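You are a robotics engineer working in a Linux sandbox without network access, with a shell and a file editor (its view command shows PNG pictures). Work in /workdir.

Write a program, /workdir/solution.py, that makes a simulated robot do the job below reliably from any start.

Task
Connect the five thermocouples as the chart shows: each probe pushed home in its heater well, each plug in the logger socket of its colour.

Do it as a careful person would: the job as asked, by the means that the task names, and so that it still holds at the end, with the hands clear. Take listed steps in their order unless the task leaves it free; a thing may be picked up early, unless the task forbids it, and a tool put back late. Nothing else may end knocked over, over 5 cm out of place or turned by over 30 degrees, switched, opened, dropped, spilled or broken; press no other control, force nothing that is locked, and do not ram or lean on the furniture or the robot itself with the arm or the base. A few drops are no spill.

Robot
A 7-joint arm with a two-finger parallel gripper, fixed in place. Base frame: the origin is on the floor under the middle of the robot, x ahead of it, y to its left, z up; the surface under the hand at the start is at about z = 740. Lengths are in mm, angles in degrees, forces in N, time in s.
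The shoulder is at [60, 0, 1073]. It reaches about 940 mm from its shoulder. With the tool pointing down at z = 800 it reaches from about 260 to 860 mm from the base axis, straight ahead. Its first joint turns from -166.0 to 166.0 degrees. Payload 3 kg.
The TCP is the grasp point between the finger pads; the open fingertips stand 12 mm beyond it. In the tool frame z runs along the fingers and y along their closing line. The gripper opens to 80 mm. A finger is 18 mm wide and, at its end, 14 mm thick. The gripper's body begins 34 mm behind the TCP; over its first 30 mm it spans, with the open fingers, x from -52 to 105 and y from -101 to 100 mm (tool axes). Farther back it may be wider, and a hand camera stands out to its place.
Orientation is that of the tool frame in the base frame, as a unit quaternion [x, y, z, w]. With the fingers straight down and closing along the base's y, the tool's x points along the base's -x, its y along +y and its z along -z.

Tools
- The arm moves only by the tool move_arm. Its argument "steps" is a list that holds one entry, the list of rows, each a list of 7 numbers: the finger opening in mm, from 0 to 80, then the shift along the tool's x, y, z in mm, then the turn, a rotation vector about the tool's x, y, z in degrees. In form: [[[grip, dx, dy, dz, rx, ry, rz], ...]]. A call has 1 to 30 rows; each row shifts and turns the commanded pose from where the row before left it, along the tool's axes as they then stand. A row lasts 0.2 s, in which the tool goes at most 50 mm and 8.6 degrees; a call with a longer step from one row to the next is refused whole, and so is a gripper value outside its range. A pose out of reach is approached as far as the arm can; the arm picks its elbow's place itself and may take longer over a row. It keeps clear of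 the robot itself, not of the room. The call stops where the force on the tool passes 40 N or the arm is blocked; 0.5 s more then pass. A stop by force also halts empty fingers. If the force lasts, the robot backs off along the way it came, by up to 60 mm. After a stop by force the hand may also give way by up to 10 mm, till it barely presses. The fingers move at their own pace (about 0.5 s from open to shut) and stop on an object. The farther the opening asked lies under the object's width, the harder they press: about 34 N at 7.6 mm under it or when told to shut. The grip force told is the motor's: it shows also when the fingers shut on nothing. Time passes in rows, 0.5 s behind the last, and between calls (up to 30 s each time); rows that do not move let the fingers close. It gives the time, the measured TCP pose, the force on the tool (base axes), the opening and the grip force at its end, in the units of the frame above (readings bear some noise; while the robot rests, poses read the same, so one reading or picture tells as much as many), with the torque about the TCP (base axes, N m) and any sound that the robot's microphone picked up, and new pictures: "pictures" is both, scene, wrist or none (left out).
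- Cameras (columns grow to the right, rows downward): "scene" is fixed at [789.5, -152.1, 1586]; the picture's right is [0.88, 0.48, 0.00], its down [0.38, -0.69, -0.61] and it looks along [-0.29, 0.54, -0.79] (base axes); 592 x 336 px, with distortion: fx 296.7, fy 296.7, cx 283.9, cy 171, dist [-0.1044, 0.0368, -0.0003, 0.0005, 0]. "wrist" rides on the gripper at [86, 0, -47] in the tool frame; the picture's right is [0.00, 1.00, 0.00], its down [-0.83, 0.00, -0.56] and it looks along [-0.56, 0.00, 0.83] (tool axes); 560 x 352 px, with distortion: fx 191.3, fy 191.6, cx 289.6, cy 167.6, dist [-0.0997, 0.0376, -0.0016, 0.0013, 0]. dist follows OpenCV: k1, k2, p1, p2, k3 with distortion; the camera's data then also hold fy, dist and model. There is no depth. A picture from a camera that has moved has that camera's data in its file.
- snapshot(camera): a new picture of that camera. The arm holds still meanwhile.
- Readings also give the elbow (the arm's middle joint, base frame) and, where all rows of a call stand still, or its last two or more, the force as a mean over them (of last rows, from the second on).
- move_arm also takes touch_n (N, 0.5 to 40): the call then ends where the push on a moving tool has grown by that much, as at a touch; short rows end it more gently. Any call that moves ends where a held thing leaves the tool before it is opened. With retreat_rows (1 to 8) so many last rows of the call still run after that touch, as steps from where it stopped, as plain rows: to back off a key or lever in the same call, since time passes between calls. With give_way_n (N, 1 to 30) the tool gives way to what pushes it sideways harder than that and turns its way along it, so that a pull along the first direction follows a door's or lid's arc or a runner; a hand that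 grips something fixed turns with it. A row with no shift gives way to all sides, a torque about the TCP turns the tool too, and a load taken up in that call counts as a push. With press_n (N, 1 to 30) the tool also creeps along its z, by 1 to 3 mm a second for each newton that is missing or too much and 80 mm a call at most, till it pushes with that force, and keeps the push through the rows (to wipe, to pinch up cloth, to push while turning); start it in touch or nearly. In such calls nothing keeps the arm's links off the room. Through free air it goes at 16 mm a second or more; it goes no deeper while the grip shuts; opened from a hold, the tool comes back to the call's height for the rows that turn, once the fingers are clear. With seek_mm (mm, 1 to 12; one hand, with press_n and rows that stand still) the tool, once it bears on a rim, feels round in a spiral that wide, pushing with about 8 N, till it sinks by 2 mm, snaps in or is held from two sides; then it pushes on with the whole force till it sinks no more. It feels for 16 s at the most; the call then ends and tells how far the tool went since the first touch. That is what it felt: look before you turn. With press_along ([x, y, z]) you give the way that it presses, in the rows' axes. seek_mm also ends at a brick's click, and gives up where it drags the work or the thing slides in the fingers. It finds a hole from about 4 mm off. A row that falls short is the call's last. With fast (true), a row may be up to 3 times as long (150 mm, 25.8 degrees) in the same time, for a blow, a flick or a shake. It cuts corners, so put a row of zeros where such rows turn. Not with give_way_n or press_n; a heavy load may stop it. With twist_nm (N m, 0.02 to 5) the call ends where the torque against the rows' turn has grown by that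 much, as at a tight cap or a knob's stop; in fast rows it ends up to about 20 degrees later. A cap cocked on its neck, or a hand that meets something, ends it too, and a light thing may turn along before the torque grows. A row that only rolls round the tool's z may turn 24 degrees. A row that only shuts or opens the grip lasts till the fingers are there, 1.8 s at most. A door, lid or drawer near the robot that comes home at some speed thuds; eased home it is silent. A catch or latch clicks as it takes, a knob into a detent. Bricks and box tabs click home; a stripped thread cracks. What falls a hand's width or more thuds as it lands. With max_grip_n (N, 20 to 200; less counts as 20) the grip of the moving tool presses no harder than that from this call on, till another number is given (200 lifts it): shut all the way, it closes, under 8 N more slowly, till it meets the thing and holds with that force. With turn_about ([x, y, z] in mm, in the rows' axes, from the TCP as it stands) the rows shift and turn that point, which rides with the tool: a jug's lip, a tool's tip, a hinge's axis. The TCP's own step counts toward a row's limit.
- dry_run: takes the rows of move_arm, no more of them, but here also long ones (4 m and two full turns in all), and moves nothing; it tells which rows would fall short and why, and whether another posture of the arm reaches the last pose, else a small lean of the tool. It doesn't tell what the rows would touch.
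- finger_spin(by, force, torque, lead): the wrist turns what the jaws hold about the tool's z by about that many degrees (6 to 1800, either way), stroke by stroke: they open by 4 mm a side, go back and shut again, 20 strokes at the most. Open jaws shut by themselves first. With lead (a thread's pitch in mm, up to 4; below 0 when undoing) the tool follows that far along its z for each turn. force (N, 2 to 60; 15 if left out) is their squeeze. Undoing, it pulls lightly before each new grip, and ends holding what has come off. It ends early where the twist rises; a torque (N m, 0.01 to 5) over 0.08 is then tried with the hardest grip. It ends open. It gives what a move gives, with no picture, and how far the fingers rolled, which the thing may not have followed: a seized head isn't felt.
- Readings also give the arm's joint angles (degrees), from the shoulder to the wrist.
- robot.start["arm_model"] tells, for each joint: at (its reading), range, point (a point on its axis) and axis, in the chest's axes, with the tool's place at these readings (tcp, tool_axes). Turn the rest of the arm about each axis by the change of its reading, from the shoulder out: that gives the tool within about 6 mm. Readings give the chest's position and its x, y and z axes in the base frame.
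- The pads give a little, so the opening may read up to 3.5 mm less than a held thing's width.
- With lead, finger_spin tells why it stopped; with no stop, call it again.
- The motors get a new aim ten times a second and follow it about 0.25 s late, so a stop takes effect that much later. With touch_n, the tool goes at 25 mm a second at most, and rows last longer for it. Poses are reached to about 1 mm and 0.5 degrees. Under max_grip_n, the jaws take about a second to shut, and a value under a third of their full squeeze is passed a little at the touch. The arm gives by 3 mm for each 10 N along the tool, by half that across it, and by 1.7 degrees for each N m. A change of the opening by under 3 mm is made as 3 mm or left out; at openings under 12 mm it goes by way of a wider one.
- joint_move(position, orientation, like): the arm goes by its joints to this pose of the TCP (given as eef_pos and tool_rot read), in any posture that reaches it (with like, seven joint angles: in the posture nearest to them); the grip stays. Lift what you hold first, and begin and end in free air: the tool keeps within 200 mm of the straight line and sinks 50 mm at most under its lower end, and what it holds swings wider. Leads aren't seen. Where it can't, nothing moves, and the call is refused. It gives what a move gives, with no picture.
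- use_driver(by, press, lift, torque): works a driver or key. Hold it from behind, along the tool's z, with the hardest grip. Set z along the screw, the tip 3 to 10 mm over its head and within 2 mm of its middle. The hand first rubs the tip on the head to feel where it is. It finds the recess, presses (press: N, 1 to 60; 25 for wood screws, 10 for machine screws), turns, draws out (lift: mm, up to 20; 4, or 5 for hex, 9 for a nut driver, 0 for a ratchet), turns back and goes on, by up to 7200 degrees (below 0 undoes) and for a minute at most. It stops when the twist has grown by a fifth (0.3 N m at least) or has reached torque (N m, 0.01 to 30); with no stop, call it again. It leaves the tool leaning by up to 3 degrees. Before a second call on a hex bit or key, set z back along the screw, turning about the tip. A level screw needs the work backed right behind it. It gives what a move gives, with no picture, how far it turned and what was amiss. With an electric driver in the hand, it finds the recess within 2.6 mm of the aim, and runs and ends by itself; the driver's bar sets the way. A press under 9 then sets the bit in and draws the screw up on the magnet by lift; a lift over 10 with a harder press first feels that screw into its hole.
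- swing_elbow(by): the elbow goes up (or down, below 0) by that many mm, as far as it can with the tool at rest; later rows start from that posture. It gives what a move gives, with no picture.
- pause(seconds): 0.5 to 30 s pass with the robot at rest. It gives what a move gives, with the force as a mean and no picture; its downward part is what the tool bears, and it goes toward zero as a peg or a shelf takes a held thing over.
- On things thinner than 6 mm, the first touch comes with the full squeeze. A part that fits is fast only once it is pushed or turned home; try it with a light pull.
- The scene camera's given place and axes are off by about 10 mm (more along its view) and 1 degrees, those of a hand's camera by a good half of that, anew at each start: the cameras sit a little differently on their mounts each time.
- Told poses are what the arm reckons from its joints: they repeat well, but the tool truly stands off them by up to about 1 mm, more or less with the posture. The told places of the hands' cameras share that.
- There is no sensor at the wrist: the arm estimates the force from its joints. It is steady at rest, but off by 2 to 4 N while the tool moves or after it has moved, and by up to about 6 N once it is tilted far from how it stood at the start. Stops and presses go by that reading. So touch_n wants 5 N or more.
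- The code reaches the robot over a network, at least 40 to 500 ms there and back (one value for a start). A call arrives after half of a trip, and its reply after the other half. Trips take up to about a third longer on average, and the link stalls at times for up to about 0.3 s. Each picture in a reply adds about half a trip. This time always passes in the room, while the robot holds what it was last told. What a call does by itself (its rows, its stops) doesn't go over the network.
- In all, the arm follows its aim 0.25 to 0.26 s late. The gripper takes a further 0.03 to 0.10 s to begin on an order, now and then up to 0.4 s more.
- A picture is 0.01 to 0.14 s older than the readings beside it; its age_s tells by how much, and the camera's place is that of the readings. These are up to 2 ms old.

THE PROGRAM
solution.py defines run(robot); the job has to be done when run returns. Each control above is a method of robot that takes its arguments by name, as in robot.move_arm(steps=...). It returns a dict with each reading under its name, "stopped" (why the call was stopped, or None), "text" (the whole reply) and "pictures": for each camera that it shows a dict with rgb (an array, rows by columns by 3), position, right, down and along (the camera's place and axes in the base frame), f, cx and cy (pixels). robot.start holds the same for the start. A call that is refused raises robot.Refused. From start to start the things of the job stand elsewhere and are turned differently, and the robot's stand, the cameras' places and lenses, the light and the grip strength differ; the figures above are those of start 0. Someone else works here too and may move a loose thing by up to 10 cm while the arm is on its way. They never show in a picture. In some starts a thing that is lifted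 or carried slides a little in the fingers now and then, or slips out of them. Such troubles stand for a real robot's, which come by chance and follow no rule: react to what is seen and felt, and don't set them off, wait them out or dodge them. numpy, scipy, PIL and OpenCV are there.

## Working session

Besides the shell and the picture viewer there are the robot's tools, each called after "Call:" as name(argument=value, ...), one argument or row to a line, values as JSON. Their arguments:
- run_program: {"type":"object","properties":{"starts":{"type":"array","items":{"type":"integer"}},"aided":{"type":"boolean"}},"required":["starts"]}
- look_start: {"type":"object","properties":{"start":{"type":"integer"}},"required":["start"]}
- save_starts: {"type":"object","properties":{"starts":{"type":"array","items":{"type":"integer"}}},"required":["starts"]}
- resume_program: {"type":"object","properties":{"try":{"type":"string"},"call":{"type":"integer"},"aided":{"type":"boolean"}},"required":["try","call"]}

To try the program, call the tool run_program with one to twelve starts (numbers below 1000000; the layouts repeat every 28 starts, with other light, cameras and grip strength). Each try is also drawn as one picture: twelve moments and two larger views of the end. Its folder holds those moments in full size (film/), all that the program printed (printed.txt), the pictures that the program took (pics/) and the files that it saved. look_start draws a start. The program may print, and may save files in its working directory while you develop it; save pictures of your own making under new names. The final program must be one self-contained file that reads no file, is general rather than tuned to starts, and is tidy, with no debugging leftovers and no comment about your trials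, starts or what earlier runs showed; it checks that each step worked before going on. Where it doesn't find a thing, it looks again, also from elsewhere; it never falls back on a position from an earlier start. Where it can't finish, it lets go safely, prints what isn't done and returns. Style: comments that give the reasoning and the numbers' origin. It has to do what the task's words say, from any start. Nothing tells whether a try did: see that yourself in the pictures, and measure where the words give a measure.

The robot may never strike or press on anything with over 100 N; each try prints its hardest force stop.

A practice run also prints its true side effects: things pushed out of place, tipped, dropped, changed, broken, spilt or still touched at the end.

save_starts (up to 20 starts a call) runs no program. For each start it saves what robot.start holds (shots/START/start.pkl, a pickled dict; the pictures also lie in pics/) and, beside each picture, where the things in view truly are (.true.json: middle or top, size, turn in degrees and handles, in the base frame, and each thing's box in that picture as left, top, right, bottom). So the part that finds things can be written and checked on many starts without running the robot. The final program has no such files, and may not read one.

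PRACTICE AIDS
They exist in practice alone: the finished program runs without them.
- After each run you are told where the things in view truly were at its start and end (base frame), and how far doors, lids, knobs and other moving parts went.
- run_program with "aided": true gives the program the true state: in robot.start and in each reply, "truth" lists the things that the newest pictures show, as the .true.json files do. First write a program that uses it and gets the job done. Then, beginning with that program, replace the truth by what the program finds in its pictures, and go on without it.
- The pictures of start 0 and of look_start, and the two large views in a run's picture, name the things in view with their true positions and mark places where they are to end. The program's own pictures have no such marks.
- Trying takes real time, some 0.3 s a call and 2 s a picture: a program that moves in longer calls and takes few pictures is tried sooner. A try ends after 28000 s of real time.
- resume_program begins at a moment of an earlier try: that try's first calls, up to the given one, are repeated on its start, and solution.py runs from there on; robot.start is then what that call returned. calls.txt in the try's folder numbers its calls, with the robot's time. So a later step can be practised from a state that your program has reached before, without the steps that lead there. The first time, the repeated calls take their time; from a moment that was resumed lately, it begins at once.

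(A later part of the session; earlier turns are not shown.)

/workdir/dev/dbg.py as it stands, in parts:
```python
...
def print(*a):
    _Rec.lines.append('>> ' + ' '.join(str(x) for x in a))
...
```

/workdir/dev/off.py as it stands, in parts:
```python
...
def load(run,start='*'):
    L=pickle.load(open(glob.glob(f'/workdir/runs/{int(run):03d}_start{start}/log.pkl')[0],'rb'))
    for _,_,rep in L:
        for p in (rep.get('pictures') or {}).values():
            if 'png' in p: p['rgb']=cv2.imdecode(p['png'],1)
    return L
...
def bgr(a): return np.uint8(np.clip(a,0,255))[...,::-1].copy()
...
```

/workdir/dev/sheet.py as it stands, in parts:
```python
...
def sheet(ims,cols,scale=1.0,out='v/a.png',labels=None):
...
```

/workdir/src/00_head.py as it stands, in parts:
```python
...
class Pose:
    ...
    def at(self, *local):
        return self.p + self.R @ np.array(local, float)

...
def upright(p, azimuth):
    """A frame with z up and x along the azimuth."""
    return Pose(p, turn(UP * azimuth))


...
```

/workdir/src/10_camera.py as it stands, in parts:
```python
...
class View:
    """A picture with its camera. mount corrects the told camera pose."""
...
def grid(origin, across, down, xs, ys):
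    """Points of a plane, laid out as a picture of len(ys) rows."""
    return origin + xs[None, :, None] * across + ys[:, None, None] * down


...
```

```bash
cd /workdir/dev; cat > t44.py <<'EOF'
from off import *
lg=pickle.load(open('loggers.pkl','rb')); print(type(lg), list(lg.items())[:1] if isinstance(lg,dict) else lg[:1])
EOF
python3 t44.py; cat sheet.py
```

```text
<class 'dict'> [((0, 'wrist'), (array([441.8370491, 381.8370491, 740.       ]), 45.00000000000001))]
import sys,cv2,numpy as np
def sheet(ims,cols,scale=1.0,out='v/a.png',labels=None):
    ims=[cv2.resize(i,None,fx=scale,fy=scale,interpolation=cv2.INTER_CUBIC if scale>1 else cv2.INTER_AREA) for i in ims]
    h=max(i.shape[0] for i in ims); w=max(i.shape[1] for i in ims)
    rows=(len(ims)+cols-1)//cols
    S=np.zeros((rows*h,cols*w,3),np.uint8)
    for k,i in enumerate(ims):
        if i.ndim==2: i=cv2.cvtColor(i,cv2.COLOR_GRAY2BGR)
        S[k//cols*h:k//cols*h+i.shape[0],k%cols*w:k%cols*w+i.shape[1]]=i
        if labels: cv2.putText(S,str(labels[k]),(k%cols*w+4,k//cols*h+14),0,0.45,(0,255,0),1)
    cv2.imwrite('/workdir/'+out,S)
if __name__=='__main__':
    fs=sys.argv[3:]
    sheet([cv2.imread(f) for f in fs],int(sys.argv[1]),float(sys.argv[2]),labels=[f.split('/')[-1] for f in fs])
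```

```bash
cd /workdir/dev; rm -f ../v/a.png; cat > t44.py <<'EOF'
from off import *
lg=pickle.load(open('loggers.pkl','rb')); ims=[]
for s in range(28):
    p,az=lg.get((s,'wrist')) or lg[(s,'scene')]; L=upright(p,az)
    v=View(pickle.load(open(f'/workdir/shots/{s}/start.pkl','rb'))['pictures']['scene'])
    im=bgr(v.at(grid(L.p,-L.y,-L.x,np.linspace(-500,460,400),np.linspace(-300,260,233))))
    ims.append(im)
sheet(ims,4,1,labels=list(range(28)))
EOF
python3 t44.py
```

```text
(no output)
```

View /workdir/v/a.png

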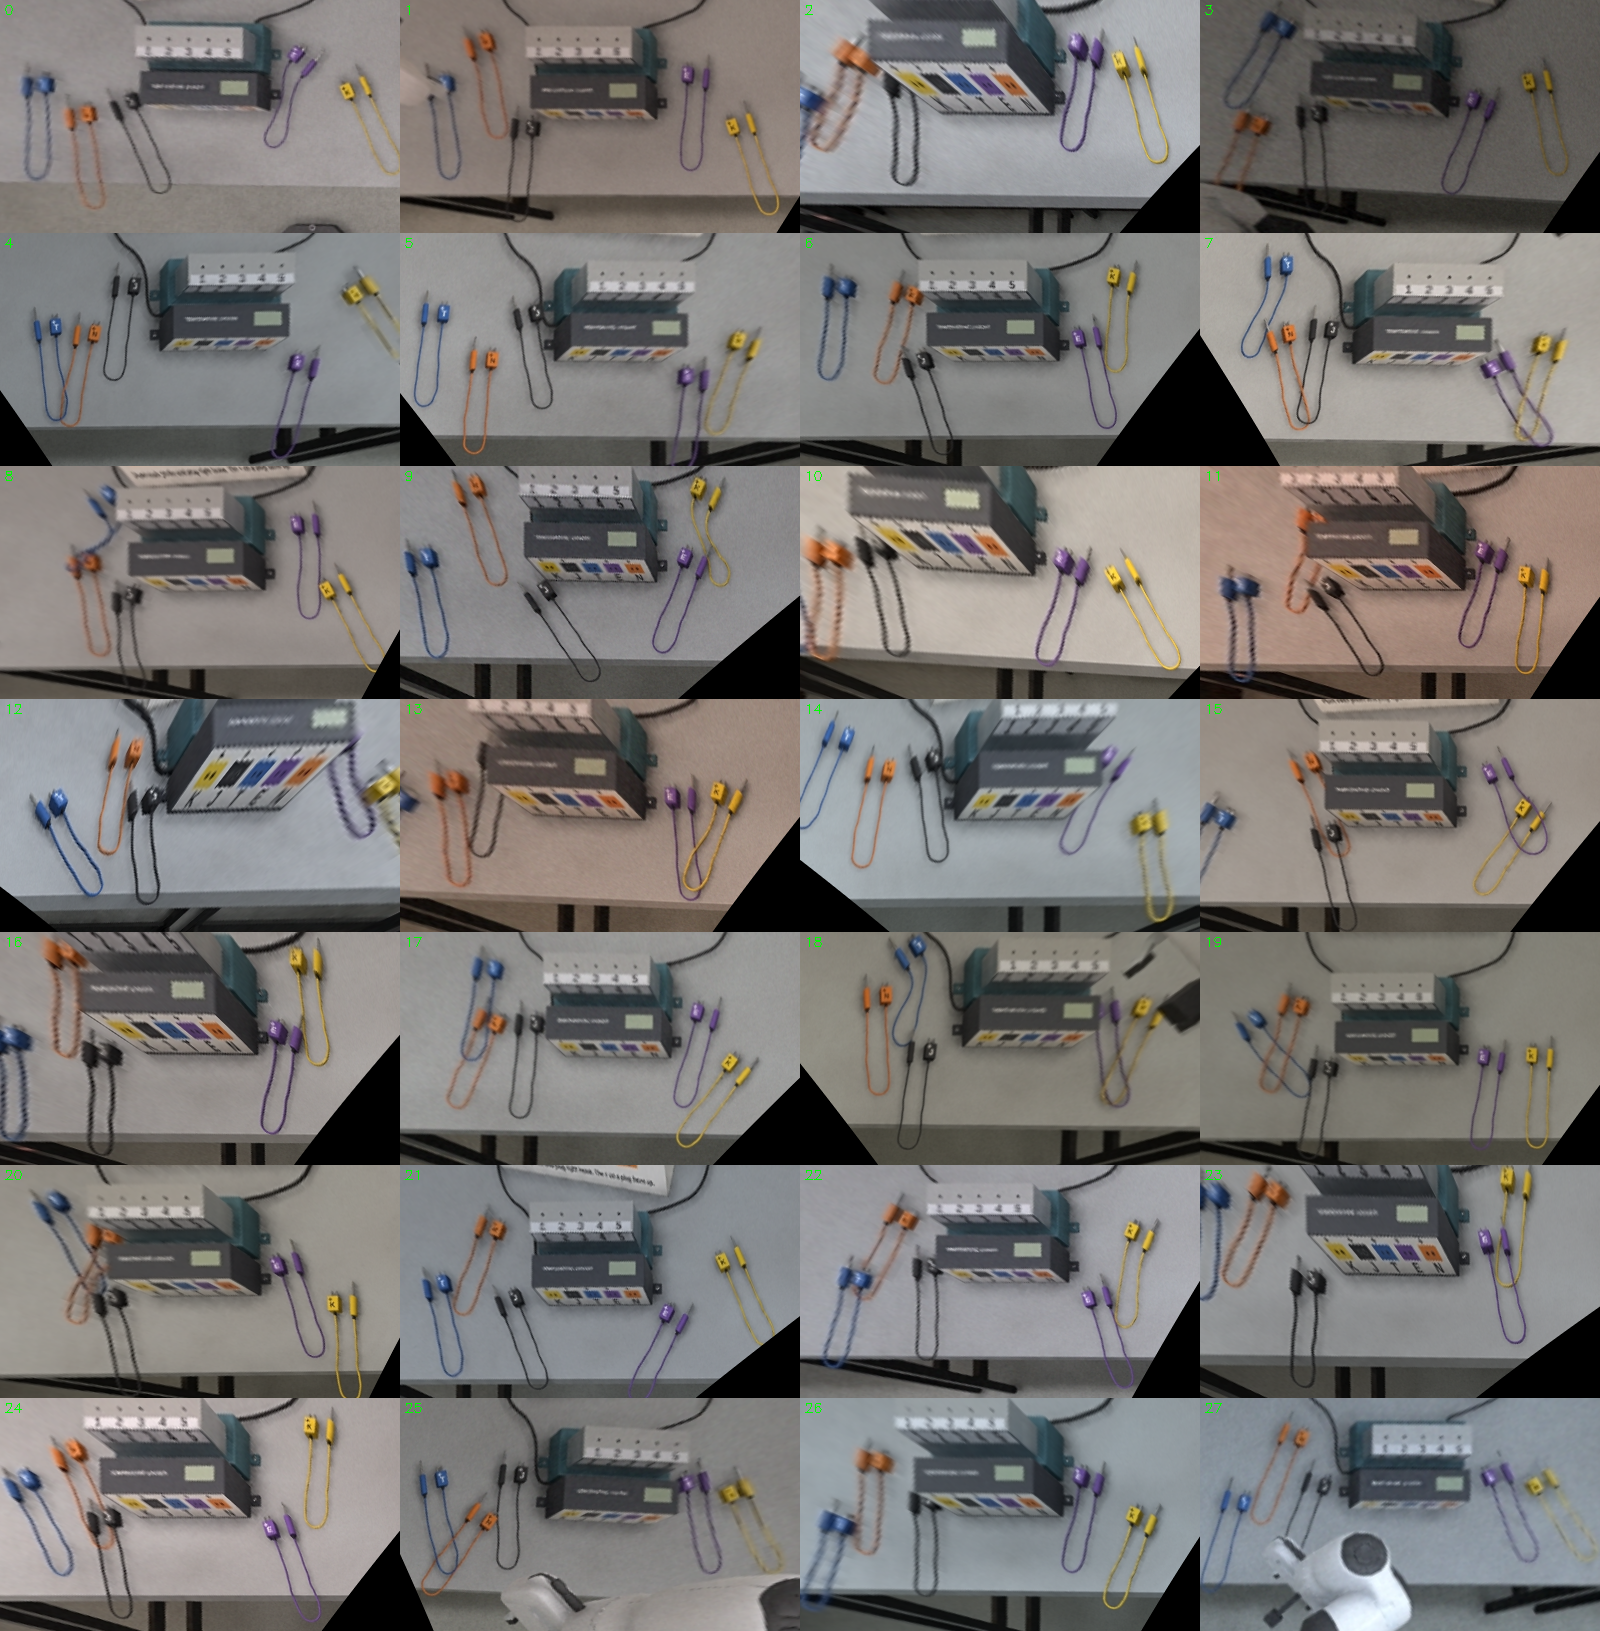

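```bash
cd /workdir; ls; ls dev; wc -l src/*.py solution.py; cmp solution.py dev/final_b.py && echo same
```

```text
dev
pics
runs
shots
solution.py
src
start0
v
ba.pkl
ba2.pkl
build.sh
cache
dbg.py
e1.py
e2.py
e3.py
ed.py
fin.py
final.py
final_a.py
final_b.py
ins.py
lib0.py
loggers.pkl
m1.py
m2.py
m3.py
m4.py
m5.py
m6.py
main1.py
main2.py
mkres.py
mkres2.py
mp.py
off.py
p1.py
pf.py
pic.py
pr.sh
pre.py
sheet.py
sm.sh
sm2.sh
src_r014
src_r018
src_r019
src_r020
src_r022
src_r029
src_r033
src_r036
t1.py
t10.py
t11.py
t12.py
t13.py
t14.py
t15.py
t16.py
t17.py
t18.py
t19.py
t2.py
t20.py
t21.py
t22.py
t23.py
t24.py
t25.py
t26.py
t27.py
t28.py
t29.py
t3.py
t30.py
t31.py
t32.py
t33.py
t34.py
t35.py
t36.py
t37.py
t38.py
t39.py
t4.py
t40.py
t41.py
t42.py
t43.py
t44.py
t5.py
t6.py
t7.py
t8.py
t9.py
tr.sh
x1.py
x2.py
x3.py
zoom.py
   143 src/00_head.py
   109 src/10_camera.py
   118 src/20_arm.py
   271 src/30_bench.py
    92 src/35_room.py
   375 src/40_leads.py
   387 src/50_plan.py
   584 src/60_job.py
  2064 solution.py
  4143 total
same
```

```bash
cd /workdir; cat src/60_job.py
```

```text
# ---------------------------------------------------------------- the job

MAX_STEPS, MAX_ROUNDS = 6, 3
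MAX_OUT = {PLUG: 1.25, PROBE: 2.0}     # twice the error of measuring how far a part stands out
SNAG_FORCE = 14.0          # well over the 6 N by which the reading drifts
FIRST_PUSH, FULL_PUSH = 22.0, 30.0     # enough for most push fits, and for the tightest, which take 25 N
SWINGS = (100, 0, 100, 0, -100, 0)     # turns to reseat a probe with; 100 keeps the wrist within its range
# How a nose may be off: (in the plane between the pads, across it, the pitch
# that a plug then has). A hole takes it from about 1.2 mm and 5 degrees off.
# A plug either has pivoted about its middle, or it lay propped on its pins.
TOUCHES = ([(0, 0, 0), (-2, 0, -6), (2, 0, 4), (-4, 0, -11), (4, 0, 7), (-4.5, 0, -19), (-6, 0, -12), (6, 0, 11)]
           + [(swung, sideways, 2 * swung) for swung in (-1, 1) for sideways in (1.7, -1.7)]
           + [(-8, 0, -15), (8, 0, 15), (-10, 0, -18), (10, 0, 18)])


class Snag(Trouble):
    """The lead is caught or hemmed in; the others have to go first."""


class Job:
    def __init__(self, arm):
        self.arm = arm
        self.bench = Bench(arm)
        self.room = Room(self.bench)
        self.held = None       # the Part in the fingers, posed in the tool frame
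        self.taken = None      # the Grasp that picked it up
        self.failed = []       # Grasps that caught nothing, or the wrong thing
        self.unsure = set()    # parts that are in their seats, but maybe not home
        self.swings = {}       # for each seated part, the turns left to reseat it with

    # -- getting about

    def go(self, *path, **options):
        stopped = self.arm.move(*path, **options)
        if stopped:
            raise (Snag if "touch_n" in options else Trouble)("the hand was " + str(stopped))

    def route(self, goal):
        return self.room.route(self.arm.here, goal, max(self.arm.opening, self.arm.grip), self.held)

    def arrive(self, path, **options):
        """Follows a path, takes a picture and checks that the hand got there."""
        self.go(*path, settle=2, pictures=PICTURES, **options)
        miss = path[-1][0].inverse() @ self.arm.pose
        if np.linalg.norm(miss.p) > 8 or np.linalg.norm(turn_vector(miss.R)) > 4:
            raise Trouble("the arm fell short")

    # -- looking

    def sight(self):
        return Sight(self.arm.view(), self.bench)

    def views(self, eyes):
        """The scene from these camera places, of which the first is high up."""
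        arm, sights = self.arm, []
        arm.grip = 80.0
        for eye in eyes:
            pose = camera_pose(eye, azimuth_of(self.bench.logger.x))
            outward = unit((pose.p - SHOULDER) * [1, 1, 0])
            distance = (pose.p - SHOULDER) @ outward
            stop = upright_stop(pose.p + outward * max(330 - distance, 0), winding(pose))
            self.go(*self.route(stop), settle=2, pictures="wrist")
            if not sights and arm.askew:
                arm.repose(*stop)
                arm.look()
            sights.append(self.sight())
        return Scene(sights, self.bench)

    def over_heater(self):
        return self.views([self.bench.logger.at(0, v, 270) for v in (-60, 60)])

    def survey(self, centre):
        """Three views of a place, none from straight above it, where the
        ceiling light glares on the plugs. Notes the loose parts they show."""
        logger = self.bench.logger
        side = self.room.side(centre)
        scene = self.views([centre * [1, 1, 0] + logger.R @ [-back, side * out, TABLE_Z + height]
                            for back, out, height in ((190, 0, 310), (90, 70, 250), (110, -50, 250))])
        for key in itertools.product(COLOURS, (PLUG, PROBE)):
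            if key not in self.room.seated:
                part, known = scene.find(*key), self.room.loose.get(key)
                if known is not None and np.linalg.norm(known.pose.p - centre) < 200:
                    del self.room.loose[key]
                # A poor match does not oust what was seen somewhere else.
                if (part is not None and np.linalg.norm(part.pose.p - centre) < 330
                        and (part.match > 0.65 or key not in self.room.loose)):
                    part.free = scene.free_length(part)
                    self.room.loose[key] = part
        return scene

    def locate(self, colour, shape):
        """Looks where the part was last seen, then all round the logger."""
        key, logger = (colour, shape), self.bench.logger
        places = [logger.at(u, v, 0) for u, v in ((0, 0), (60, 280), (60, -280), (150, 440), (150, -440))]
        for _ in range(8):
            known = self.room.loose.get(key)
            if known is None and not places:
                break
            centre = known.pose.p if known else places.pop(0)
            scene = self.survey(centre)
            part = self.room.loose.get(key)
            if part is not None and np.linalg.norm(part.pose.p - centre) < 130:
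                return part, scene
        raise Trouble("it is nowhere to be seen")

    # -- taking and leaving

    def untried(self, grasps):
        """The first few grasps that have not failed before."""
        return itertools.islice((g for g in grasps if not any(map(g.resembles, self.failed))), 10)

    def can_reach(self, grasp, part=None, put=None):
        """Whether the arm really gets to a grasp, and with the part to its
        seat or to the Grasp that puts it down."""
        room, lifted = self.room, grasp.raised(HOVER)
        try:
            path = self.route(lifted) + [grasp.pose, lifted]
            if put is not None:
                path += room.route(lifted, put.raised(HOVER), grasp.width, as_held(part, grasp.pose)) + [put.pose]
            elif part is not None:
                held = as_held(part, grasp.pose)
                path += room.delivery(lifted, held) + [room.seat(*part.key).pose @ held.pose.inverse()]
        except Trouble:
            return False
        return self.arm.can_follow(*path)

    def hover(self, grasp):
        arm, pose = self.arm, grasp.pose
        path = self.route(grasp.raised(HOVER))
        # Fingers that point away from the robot bend the wrist back to its
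        # limit, unless the forearm is rolled over first.
        away = wrap(azimuth_of(pose.z) - azimuth_of(pose.p - SHOULDER))
        if angle_between(pose.z, -UP) > 40 and abs(away) < 45 and np.linalg.norm(pose.p - SHOULDER) < 830:
            high, heading = grasp.raised(TABLE_Z + 230 - pose.p[2])
            if arm.repose(high, heading, 135 if heading < azimuth_of(pose.p - SHOULDER) else -135):
                path = [grasp.raised(HOVER)]
        arm.grip = grasp.opening
        self.arrive(path)

    def lower(self, pose, feel=False):
        """Down to a pose, the last of the way gently; False if something is in
        the way. To feel for the table it aims 5 mm lower: the arm gives 3 mm
        before it senses 10 N."""
        stopped = self.arm.move(pose.shifted(UP * 18), step=5, touch_n=12)
        if not stopped:
            stopped = self.arm.move(pose.shifted(-UP * 5 * feel), step=2.5, touch_n=9)
        down = self.arm.pose.p[2] < pose.p[2] + 4.5
        if stopped:
            self.arm.move(self.arm.pose.shifted(UP * 0.6))
        return down

    def take(self, part, grasp):
        """Picks a part up and lifts it."""
        arm = self.arm
        self.failed.append(grasp)
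        self.hover(grasp)
        # It may have been moved since the survey, so it is measured afresh.
        now = fit_part([self.sight()], part, (6, 6, 0.3, 0.01, 10 if part.tilt > 1 else 0.3, 10), (9, 6, 3, 2))
        shift = now.pose.p - part.pose.p
        skew = wrap(azimuth_of(now.pose.x) - azimuth_of(part.pose.x))
        debug("hover", round(now.match, 2), shift.round(1), round(skew, 1))
        pose = upright(now.pose.p * [1, 1, 0], skew) @ grasp.pose.shifted(-part.pose.p * [1, 1, 0])
        if (now.match < 0.4 or np.linalg.norm(shift) > 6 or abs(skew) > 12
                or not self.room.fits(pose, grasp.opening, self.room.fixed, 1, -1)):
            raise Trouble("it is not where it was seen")
        self.close(grasp.moved(pose), now)
        self.go(arm.pose.shifted(UP * HOVER), step=12, settle=2, pictures=SPARE)
        self.check_grip()
        self.failed.pop()
        debug("held", truly(arm, self.held, True))

    def close(self, grasp, part):
        """From above a grasp, down and onto the part."""
        if not self.lower(grasp.pose):
            raise Trouble("the fingers did not get all the way down")
        self.arm.set_grip(0, pictures=SPARE)
        self.taken = grasp.moved(self.arm.pose)
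        self.check_grip()
        self.held = as_held(part, self.arm.pose)

    def check_grip(self):
        # The pads give by up to 3.5 mm.
        if not -4 < self.arm.opening - self.taken.width < 1.5:
            raise Trouble(f"the fingers are {self.arm.opening:.1f} mm apart")

    def put_down(self, grasp):
        self.arrive(self.route(grasp.raised(30)), step=20, touch_n=SNAG_FORCE)
        self.lower(grasp.pose)
        self.let_go(grasp.opening)

    def let_go(self, opening):
        self.held = None
        self.arm.set_grip(opening)
        self.arm.move(self.arm.pose.shifted(-self.arm.pose.z * HOVER), step=12, settle=2, pictures=PICTURES)

    def recover(self):
        """Empties the hand, if possible where it took its load, and raises it."""
        arm = self.arm
        if self.held is not None and arm.opening > 1:
            heading, lean = heading_and_lean(self.taken.pose.R)
            try:
                # The very same pose may need a posture that the arm has left since.
                for swing, share in itertools.product((0, 30, -30, 60), (1, 0.6)):
                    axes = turn(UP * swing) @ turn(share * lean) @ tool_axes(heading)
                    back = self.taken.moved(Pose(self.taken.pose.p + UP, axes))
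                    if (self.room.fits(back.pose, back.opening, self.room.fixed, 1, -1)
                            and arm.can_follow(*self.route(back.raised(30)), back.pose)):
                        return self.put_down(back)
            except Trouble as trouble:
                print("while laying it back:", trouble)
            below = [arm.pose.shifted(-UP * drop) for drop in span(0, max(arm.pose.p[2] - TABLE_Z - 16, 5), 5)]
            arm.move(*itertools.takewhile(lambda pose: self.room.fits(pose, arm.opening, self.room.solids(self.held)),
                                          below), touch_n=9)
        self.let_go(min(arm.opening + 12, 80) if arm.grip == 0 else arm.grip)

    # -- making a part handy

    def shift(self, part, scene, grasps):
        """Lays a part down where it is handy; False if it cannot be taken."""
        grasps = list(itertools.islice(filter(self.can_reach, self.untried(grasps)), 4))
        solids = self.room.solids(part)
        levelling = turn(unit(np.cross(UP, part.pose.x)) * (90 - angle_between(part.pose.x, UP)))
        for laid, change in itertools.islice(self.room.resting_places(part, scene), 25 if grasps else 0):
            for grasp in grasps:
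                # The part squares up to the fingers, so their skew counts as turned already.
                skew = wrap(4 * (winding(grasp.pose) - azimuth_of(part.pose.x))) / 4
                middle = laid.pose.p * [1, 1, 0] + UP * (part.pose.p[2] - underside(part) + TABLE_Z + 1)
                motion = Pose(middle, turn(UP * (change - skew)) @ levelling)
                put = grasp.moved(motion @ grasp.pose.shifted(-part.pose.p))
                if (self.room.allows(put, solids) and abs(winding(put.pose) - winding(grasp.pose)) < 185
                        and self.can_reach(grasp, part, put)):
                    debug("shift", self.bench.logger.to_local(laid.pose.p).round(), change, "w", grasp.width)
                    self.take(part, grasp)
                    self.put_down(put)
                    self.room.loose[part.key] = laid
                    self.room.laid.setdefault(part.key, []).append(laid.pose.p)
                    return True
        return False

    def tow(self, part, scene):
        """Draws a part out by its cable; False if that cannot be done."""
        plans = (plan for plan in self.room.tows(part, scene) if not any(map(plan[0].resembles, self.failed)))
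        for grasp, pull, laid in itertools.islice(plans, 6):
            if self.can_reach(grasp):
                self.failed.append(grasp)
                debug("tow", self.bench.logger.to_local(grasp.pose.p).round(), (pull @ self.bench.logger.R).round())
                self.hover(grasp)
                if self.lower(grasp.pose, feel=True):
                    self.arm.set_grip(0)
                if not 0.5 < self.arm.opening < 5:
                    raise Trouble("the fingers missed the cable")
                start = self.arm.pose.shifted(UP * TOW_HEIGHT)
                self.room.loose[part.key] = laid
                self.arm.move(start, start.shifted(pull), step=5, touch_n=12)
                self.let_go(grasp.opening)
                return True
        return False

    def nudge(self, part):
        """Shoves a part out of a tight spot; False if that cannot be done."""
        plans = (plan for plan in self.room.nudges(part) if not any(map(plan[0].resembles, self.failed)))
        for grasp, push in itertools.islice(plans, 6):
            if self.can_reach(grasp):
                self.failed.append(grasp)
                debug("nudge", self.bench.logger.to_local(grasp.pose.p).round(), (push @ self.bench.logger.R).round())
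                self.hover(grasp)
                if self.lower(grasp.pose):
                    self.arm.move(grasp.pose.shifted(push), step=5, touch_n=10)
                self.let_go(grasp.opening)
                return True
        return False

    def free(self, part, scene):
        """Does the least disturbing thing that makes a part handier."""
        def shift_cleanly(one):
            return not one.covered and self.shift(one, scene, self.room.grasps(moving_grasps, one, scene))

        if not (any(map(shift_cleanly, [part] + self.room.neighbours(part))) or self.tow(part, scene)
                or self.shift(part, scene, self.room.grasps(moving_grasps, part)) or self.nudge(part)):
            raise Snag("there is no way to take it")

    # -- seating

    def depth(self, seat):
        """How far the held part still is from home."""
        return float((seat.pose.p - (self.arm.pose @ self.held.pose).p) @ seat.pose.x)

    def entries(self, seat, home):
        """Gets the nose into its hole, and yields the pose to push on to.

        A part pivots easily between the pads, so its nose may be off in the
        plane between them, and rubbing it about would only pivot it more.
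        It is set down lightly at one place after another instead."""
        arm, way, nose = self.arm, seat.pose.x, seat.shape.nose
        tip = seat.pose.at(seat.shape.half[0] + nose, 0, 0)
< truncated lines 296-305 >
...ming back over the well sets a probe straight.
                aim = home.shifted(0.25 * offset)
                arm.move(aim.shifted(-way * self.depth(seat)), aim.shifted(-way * 0.4 * nose), step=1.2, touch_n=10)
            self.check_grip()
            debug("entered", swung, sideways, round(nose - self.depth(seat), 1), (arm.force @ seat.pose.R).round(1))
            if self.depth(seat) < 0.7 * nose:
                yield aim
            self.go(arm.pose.shifted(-way * max(nose + 4 - self.depth(seat), 3)), step=4)

    def press_down(self, force):
        """Presses a probe home. Under a downward push the arm bends outward,
        which wedges a probe in its well unless the hand gives way."""
        self.arm.move(settle=11, press_n=force, give_way_n=4, press_along=(-UP @ self.arm.pose.R).tolist())
        debug("pressed", self.arm.pose.p[2], self.arm.force, "snap" * ("snap" in self.arm.heard))

    def push(self, home, seat):
        """Pushes the held part on till it snaps home and lets go; False if it jams."""
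        arm = self.arm
        beyond = home.shifted(seat.pose.x * 24)      # the arm gives up to 21 mm under the full push
        bears = arm.move(beyond, step=1.5, touch_n=FIRST_PUSH, pictures=SPARE)
        short = self.depth(seat)
        debug("pushed", round(short, 1), (self.arm.force @ seat.pose.R).round(1), "snap" * ("snap" in arm.heard))
        # A probe also snaps in on top of a cable, 3.5 mm short.
        on_cable = seat.shape is PROBE and "snap" in arm.heard and 2.6 < short < 5.5
        if seat.shape is PLUG:
            # It may snap in a millimetre short, so it gets the full force in any case.
            arm.move(beyond, step=1.5, touch_n=FULL_PUSH + 3)
            debug("pushed", round(self.depth(seat), 1), (self.arm.force @ seat.pose.R).round(1), "snap" * ("snap" in arm.heard))
        elif bears:
            # No harder than it takes, as a weak grip slides down the handle.
            for force in (FIRST_PUSH, FULL_PUSH):
                if "snap" not in arm.heard and self.depth(seat) > -2:
                    self.press_down(force)
        if "snap" not in arm.heard and self.depth(seat) > 5:
            return False
        self.unsure.discard(seat.key)
        if "snap" not in arm.heard or on_cable:
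            self.unsure.add(seat.key)
        self.room.note_seated(seat)
        self.let_go(2 * seat.shape.half[1] + 9)
        return True

    def insert(self, seat, approach=()):
        home, nose = seat.pose @ self.held.pose.inverse(), seat.shape.nose
        before = home.shifted(-seat.pose.x * (nose + 14))
        self.go(*(approach or [before]), step=10, touch_n=SNAG_FORCE, pictures=PICTURES)
        self.arm.heard.discard("snap")
        if not any(self.push(aim, seat) for aim in itertools.islice(self.entries(seat, home), 3)):
            self.arm.move(self.arm.pose.shifted(-seat.pose.x * nose), before, step=4)
            raise Trouble("it does not go in")

    def seat(self, part, grasp):
        seat = self.room.seat(*part.key)
        self.room.origins[part.key] = part.pose.p
        self.take(part, grasp)
        self.arrive(self.room.delivery(self.arm.here, self.held), step=20, touch_n=SNAG_FORCE)
        debug("held", truly(self.arm, self.held, True))
        # A cable that a probe's tip pushed ahead would end up under its handle,
        # so it passes over all of them and comes down behind them.
        behind = (seat.pose @ self.held.pose.inverse()).shifted(self.bench.heater.x * 8 + UP * PROBE.nose)
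        self.insert(seat, [behind.shifted(UP * height) for height in (LOOP_HEIGHT, 6) if part.shape is PROBE])
        # A probe's cable curls round behind it, away from the side that it came from.
        self.swings[seat.key] = [self.room.side(part.pose.p) * swing for swing in SWINGS]
        self.settle(seat)

    def standing_out(self, seat):
        """How far a part stands out of its seat, seen from where the hand is
        after letting it go; None if it is not there."""
        if seat.shape is PLUG:
            pose = Pose(seat.pose.p + UP * (HOVER + 8), tool_axes(azimuth_of(seat.pose.x)))
        else:
            axes = tool_axes(azimuth_of(self.bench.heater.x), PROBE_LEAN)
            pose = Pose(seat.pose.p - (HOVER + 15) * axes[:, 2], axes)
        found = None
        for aside in (0, 25, -25):
            stop = pose.shifted(aside * pose.y + abs(aside) * UP)
            if np.linalg.norm(self.arm.pose.p - stop.p) > 22:
                self.arrive(self.route((stop, winding(stop))))
            sight = self.sight()
            out = sight.probe_out(seat) if seat.shape is PROBE else Scene([sight], self.bench).plug_out(seat)
            debug("out", out and round(out, 1), truly(self.arm, seat))
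            found = found if out is None else out
            # A cable across the view may hide the part, or make it look far out.
            if out is not None and out < 6:
                break
        return found

    def rake(self, seat):
        """Draws the held probe out and leads its tip round the well, just
        above the block. A cable stays about where it is pushed."""
        heater = self.bench.heater
        middle = (seat.pose @ self.held.pose.inverse()).shifted(UP * (PROBE.nose + 2))
        self.go(middle, step=2.5, settle=2, give_way_n=8)
        # At 22 mm the handle still clears the next probe.
        spiral = [middle.shifted(heater.R @ level(angle) * 22 * min(angle / 180, 1)) for angle in span(0, 540, 30)]
        self.arm.move(*spiral, middle, step=12, touch_n=9, pictures=PICTURES)

    def reseat(self, seat, swing, out=0.0):
        """Draws a part back and pushes it home again. With a swing, a probe is
        turned meanwhile, which moves its own cable aside; without, it rakes
        away what lies round its well."""
        arm, plug = self.arm, seat.shape is PLUG
        heading = azimuth_of((self.bench.logger if plug else self.bench.heater).x)
        part = Part(*seat.key, seat.pose.shifted(-seat.pose.x * out))
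        # So high on a handle, the palm clears the cables of the other probes.
        grasp = Grasp(Pose(part.pose.p + UP * (7 if plug else 18), tool_axes(heading)),
                      2 * seat.shape.half[1] + 11, 2 * seat.shape.half[1])
        if arm.askew:
            self.over_heater()
        self.hover(grasp)
        self.close(grasp, part)
        if plug or not swing:
            heard = set(arm.heard)
            # The arm gives up to 8 mm before the push fit does.
            if plug:
                self.go(arm.pose.shifted(-seat.pose.x * 20), step=2)
            else:
                self.rake(seat)
            arm.heard = heard
            del self.room.seated[seat.key]
            return self.insert(seat)
        lifted = arm.pose.shifted(UP * np.clip(13 - out, 0, 9))
        arm.move(lifted, (Pose(lifted.p, tool_axes(heading + swing)), heading + swing),
                 step=2, swing=6, twist_nm=1.0, settle=2, pictures=SPARE)
        self.check_grip()
        self.press_down(FULL_PUSH)
        self.unsure.discard(seat.key)      # it was not out far enough to snap again
        self.let_go(grasp.opening)

    def settle(self, seat):
        """Makes sure that a part is home: it also snaps in on top of a cable,
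        and then stands out by 3 mm."""
        swings = self.swings.setdefault(seat.key, list(SWINGS))
        while True:
            out = self.standing_out(seat)
            if out is None:
                del self.room.seated[seat.key]
                self.unsure.discard(seat.key)
                raise Trouble("it is not in its seat")
            if out < MAX_OUT[seat.shape] and seat.key not in self.unsure:
                return
            self.unsure.add(seat.key)
            if not swings:
                return
            self.reseat(seat, swings.pop(0), max(out, 0.0))

    # -- the order of work

    def take_stock(self):
        """The colours in the order of plugging: on each side from the logger
        outward, so that each cable is laid on top of those before it."""
        logger, outward = self.bench.logger, dict.fromkeys(COLOURS, 999.0)
        for side in (-1, 1):
            self.survey(logger.at(60, side * 280, 0))
        for (colour, shape), part in self.room.loose.items():
            if shape is PLUG:
                # Both the plug and the stretch of cable behind it count; to the left is above 0.
                leg = logger.to_local(part.pose.p - np.outer(span(0, CABLE_LENGTH / 2, 10), part.pose.x))
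                distances = np.linalg.norm(leg - [-90, 0, 0], axis=1)
                outward[colour] = np.copysign(distances[0] + distances.min(), leg[0, 1]) / 2
        debug("outward", {k: round(v) for k, v in outward.items()})

        def urgency(colour):
            # Between the sides: a cable to an outer well passes the inner ones, so its probe should come later.
            beyond = sum(other / outward[colour] > 1 for other in outward.values())
            return beyond, abs(self.bench.well_of[colour] - 2)

        return sorted(COLOURS, key=urgency, reverse=True)

    def advance(self, key, steps, misses):
        """One step with a part: seats it, or else makes it handy."""
        seat = self.room.seat(*key)
        try:
            part, scene = self.locate(*key)
        except Trouble:
            # It may have stayed in its seat when something went wrong there.
            if key not in self.room.origins or self.standing_out(seat) is None:
                raise
            self.room.note_seated(seat)
            self.unsure.add(key)
            return self.settle(seat)
        debug("==", part.colour, part.shape.name, self.bench.logger.to_local(part.pose.p).round(), round(wrap(azimuth_of(part.pose.x) - azimuth_of(self.bench.logger.x))), round(part.match, 2), "free", part.free, truly(self.arm, part))
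        if np.linalg.norm(part.pose.p - seat.pose.p) < 10:      # a cable only hid it
            return self.room.note_seated(seat)
        # Three misses in a row mean that something unseen is in the way where it lies.
        if misses > 2 and (self.nudge(part) or self.tow(part, scene)):
            return
        # A tilt is seen only roughly, so at first such a part is laid flat.
        if (not part.covered and part.tilt < 7 + 5 * steps
                and (part.shape is PROBE or scene.imprint(part) > MIN_IMPRINT)):
            # If two moves have not freed it, a kink keeps its own cable near; the grip tells whether that is caught.
            for grasp in self.untried(self.room.grasps(working_grasps, part, scene if steps < 2 else None)):
                if self.can_reach(grasp, part):
                    return self.seat(part, grasp)
        self.free(part, scene)

    def make_way(self, key):
        """Parks a probe that a later cable would sweep into the logger's corner."""
        known = self.room.loose.get(key)
        # Its own plug may have dragged it by some 150 mm since it was seen.
        if known is not None and self.room.swept().query(known.pose.p)[0] < 150:
            part, scene = self.locate(*key)
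            gap = self.room.swept().query(part.pose.to_world([[0, 0, 0], [55, 0, 0]]))[0].min()
            debug("==", part.colour, "park", self.bench.logger.to_local(part.pose.p).round(), round(wrap(azimuth_of(part.pose.x) - azimuth_of(self.bench.logger.x))), round(part.match, 2), "free", part.free, "gap", round(gap))
            # Carried over a lead that lies on its cable, it would get linked with it.
            if gap < SWEEP_GAP / 2 and not PROBE.nose + PROBE.half[0] < part.free < FREE_ENOUGH:
                self.shift(part, scene, self.room.grasps(moving_grasps, part, scene))

    def attempt(self, key, action, *arguments):
        """Returns what went wrong, or None."""
        try:
            action(*arguments)
        except Trouble as trouble:
            print(f"{key[0]} {key[1].name}: {trouble}")
            self.recover()
            return trouble
        return None

    def connect(self, key):
        misses = 0
        for steps in range(MAX_STEPS):
            if key in self.room.seated or (steps > 1 and key not in self.room.loose):
                return
            trouble = self.attempt(key, self.advance, key, steps, misses)
            if isinstance(trouble, Snag):
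                return self.room.snagged.add(key)
            misses = misses + 1 if trouble else 0

    def inspect(self):
        """Looks everything over from above, as later work may have pulled on
        a lead; returns the seated parts that need a closer look."""
        logger = self.bench.logger
        front = self.views([logger.at(*eye) for eye in ((-130, 0, 310), (-110, 60, 230), (-110, -60, 230))])
        back = self.over_heater()
        amiss, popped = [], "pop" in self.arm.heard      # the sound of a push fit coming out
        self.arm.heard.clear()
        for key, seat in self.room.seated.items():
            outs = [front.plug_out(seat)] if seat.shape is PLUG else [s.probe_out(seat) for s in back.sights]
            debug("inspect", key[0], key[1].name, outs)
            if popped or key in self.unsure or not any(out is not None and out < MAX_OUT[seat.shape] for out in outs):
                amiss.append(seat)
        return amiss

    def undone(self):
        return [key for key in itertools.product(COLOURS, (PLUG, PROBE))
                if key not in self.room.seated or key in self.unsure]

    def work(self):
        """All plugs go first, as a connected lead hangs across the sockets
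        beside its own. The probes go in reverse, so no two cables get linked."""
        order = self.take_stock()
        for _ in range(MAX_ROUNDS):
            self.failed.clear()
            # What fails at first may work once the other leads have gone, hence twice.
            for colour in 2 * order:
                if colour in self.room.unplugged():
                    self.connect((colour, PLUG))
                    if colour not in self.room.unplugged():
                        self.attempt((colour, PROBE), self.make_way, (colour, PROBE))
            for colour in 2 * [colour for colour, shape in reversed(self.room.seated) if shape is PLUG]:
                self.connect((colour, PROBE))
            for seat in self.inspect():
                self.attempt(seat.key, self.settle, seat)
            if not self.undone():
                break
        self.views([self.bench.logger.at(-150, 0, 330)])


def run(robot):
    try:
        job = Job(Arm(robot))
    except Trouble as trouble:
        return print("Nothing is connected:", trouble)
    try:
        job.work()
    except Exception as fault:      # whatever it is, the hand must not be left holding a lead
        print("Giving up:", repr(fault))
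        job.recover()
    undone = [f"{colour} {shape.name}" for colour, shape in job.undone()]
    print("Not home: " + ", ".join(undone) if undone else "All five thermocouples are connected.")
```

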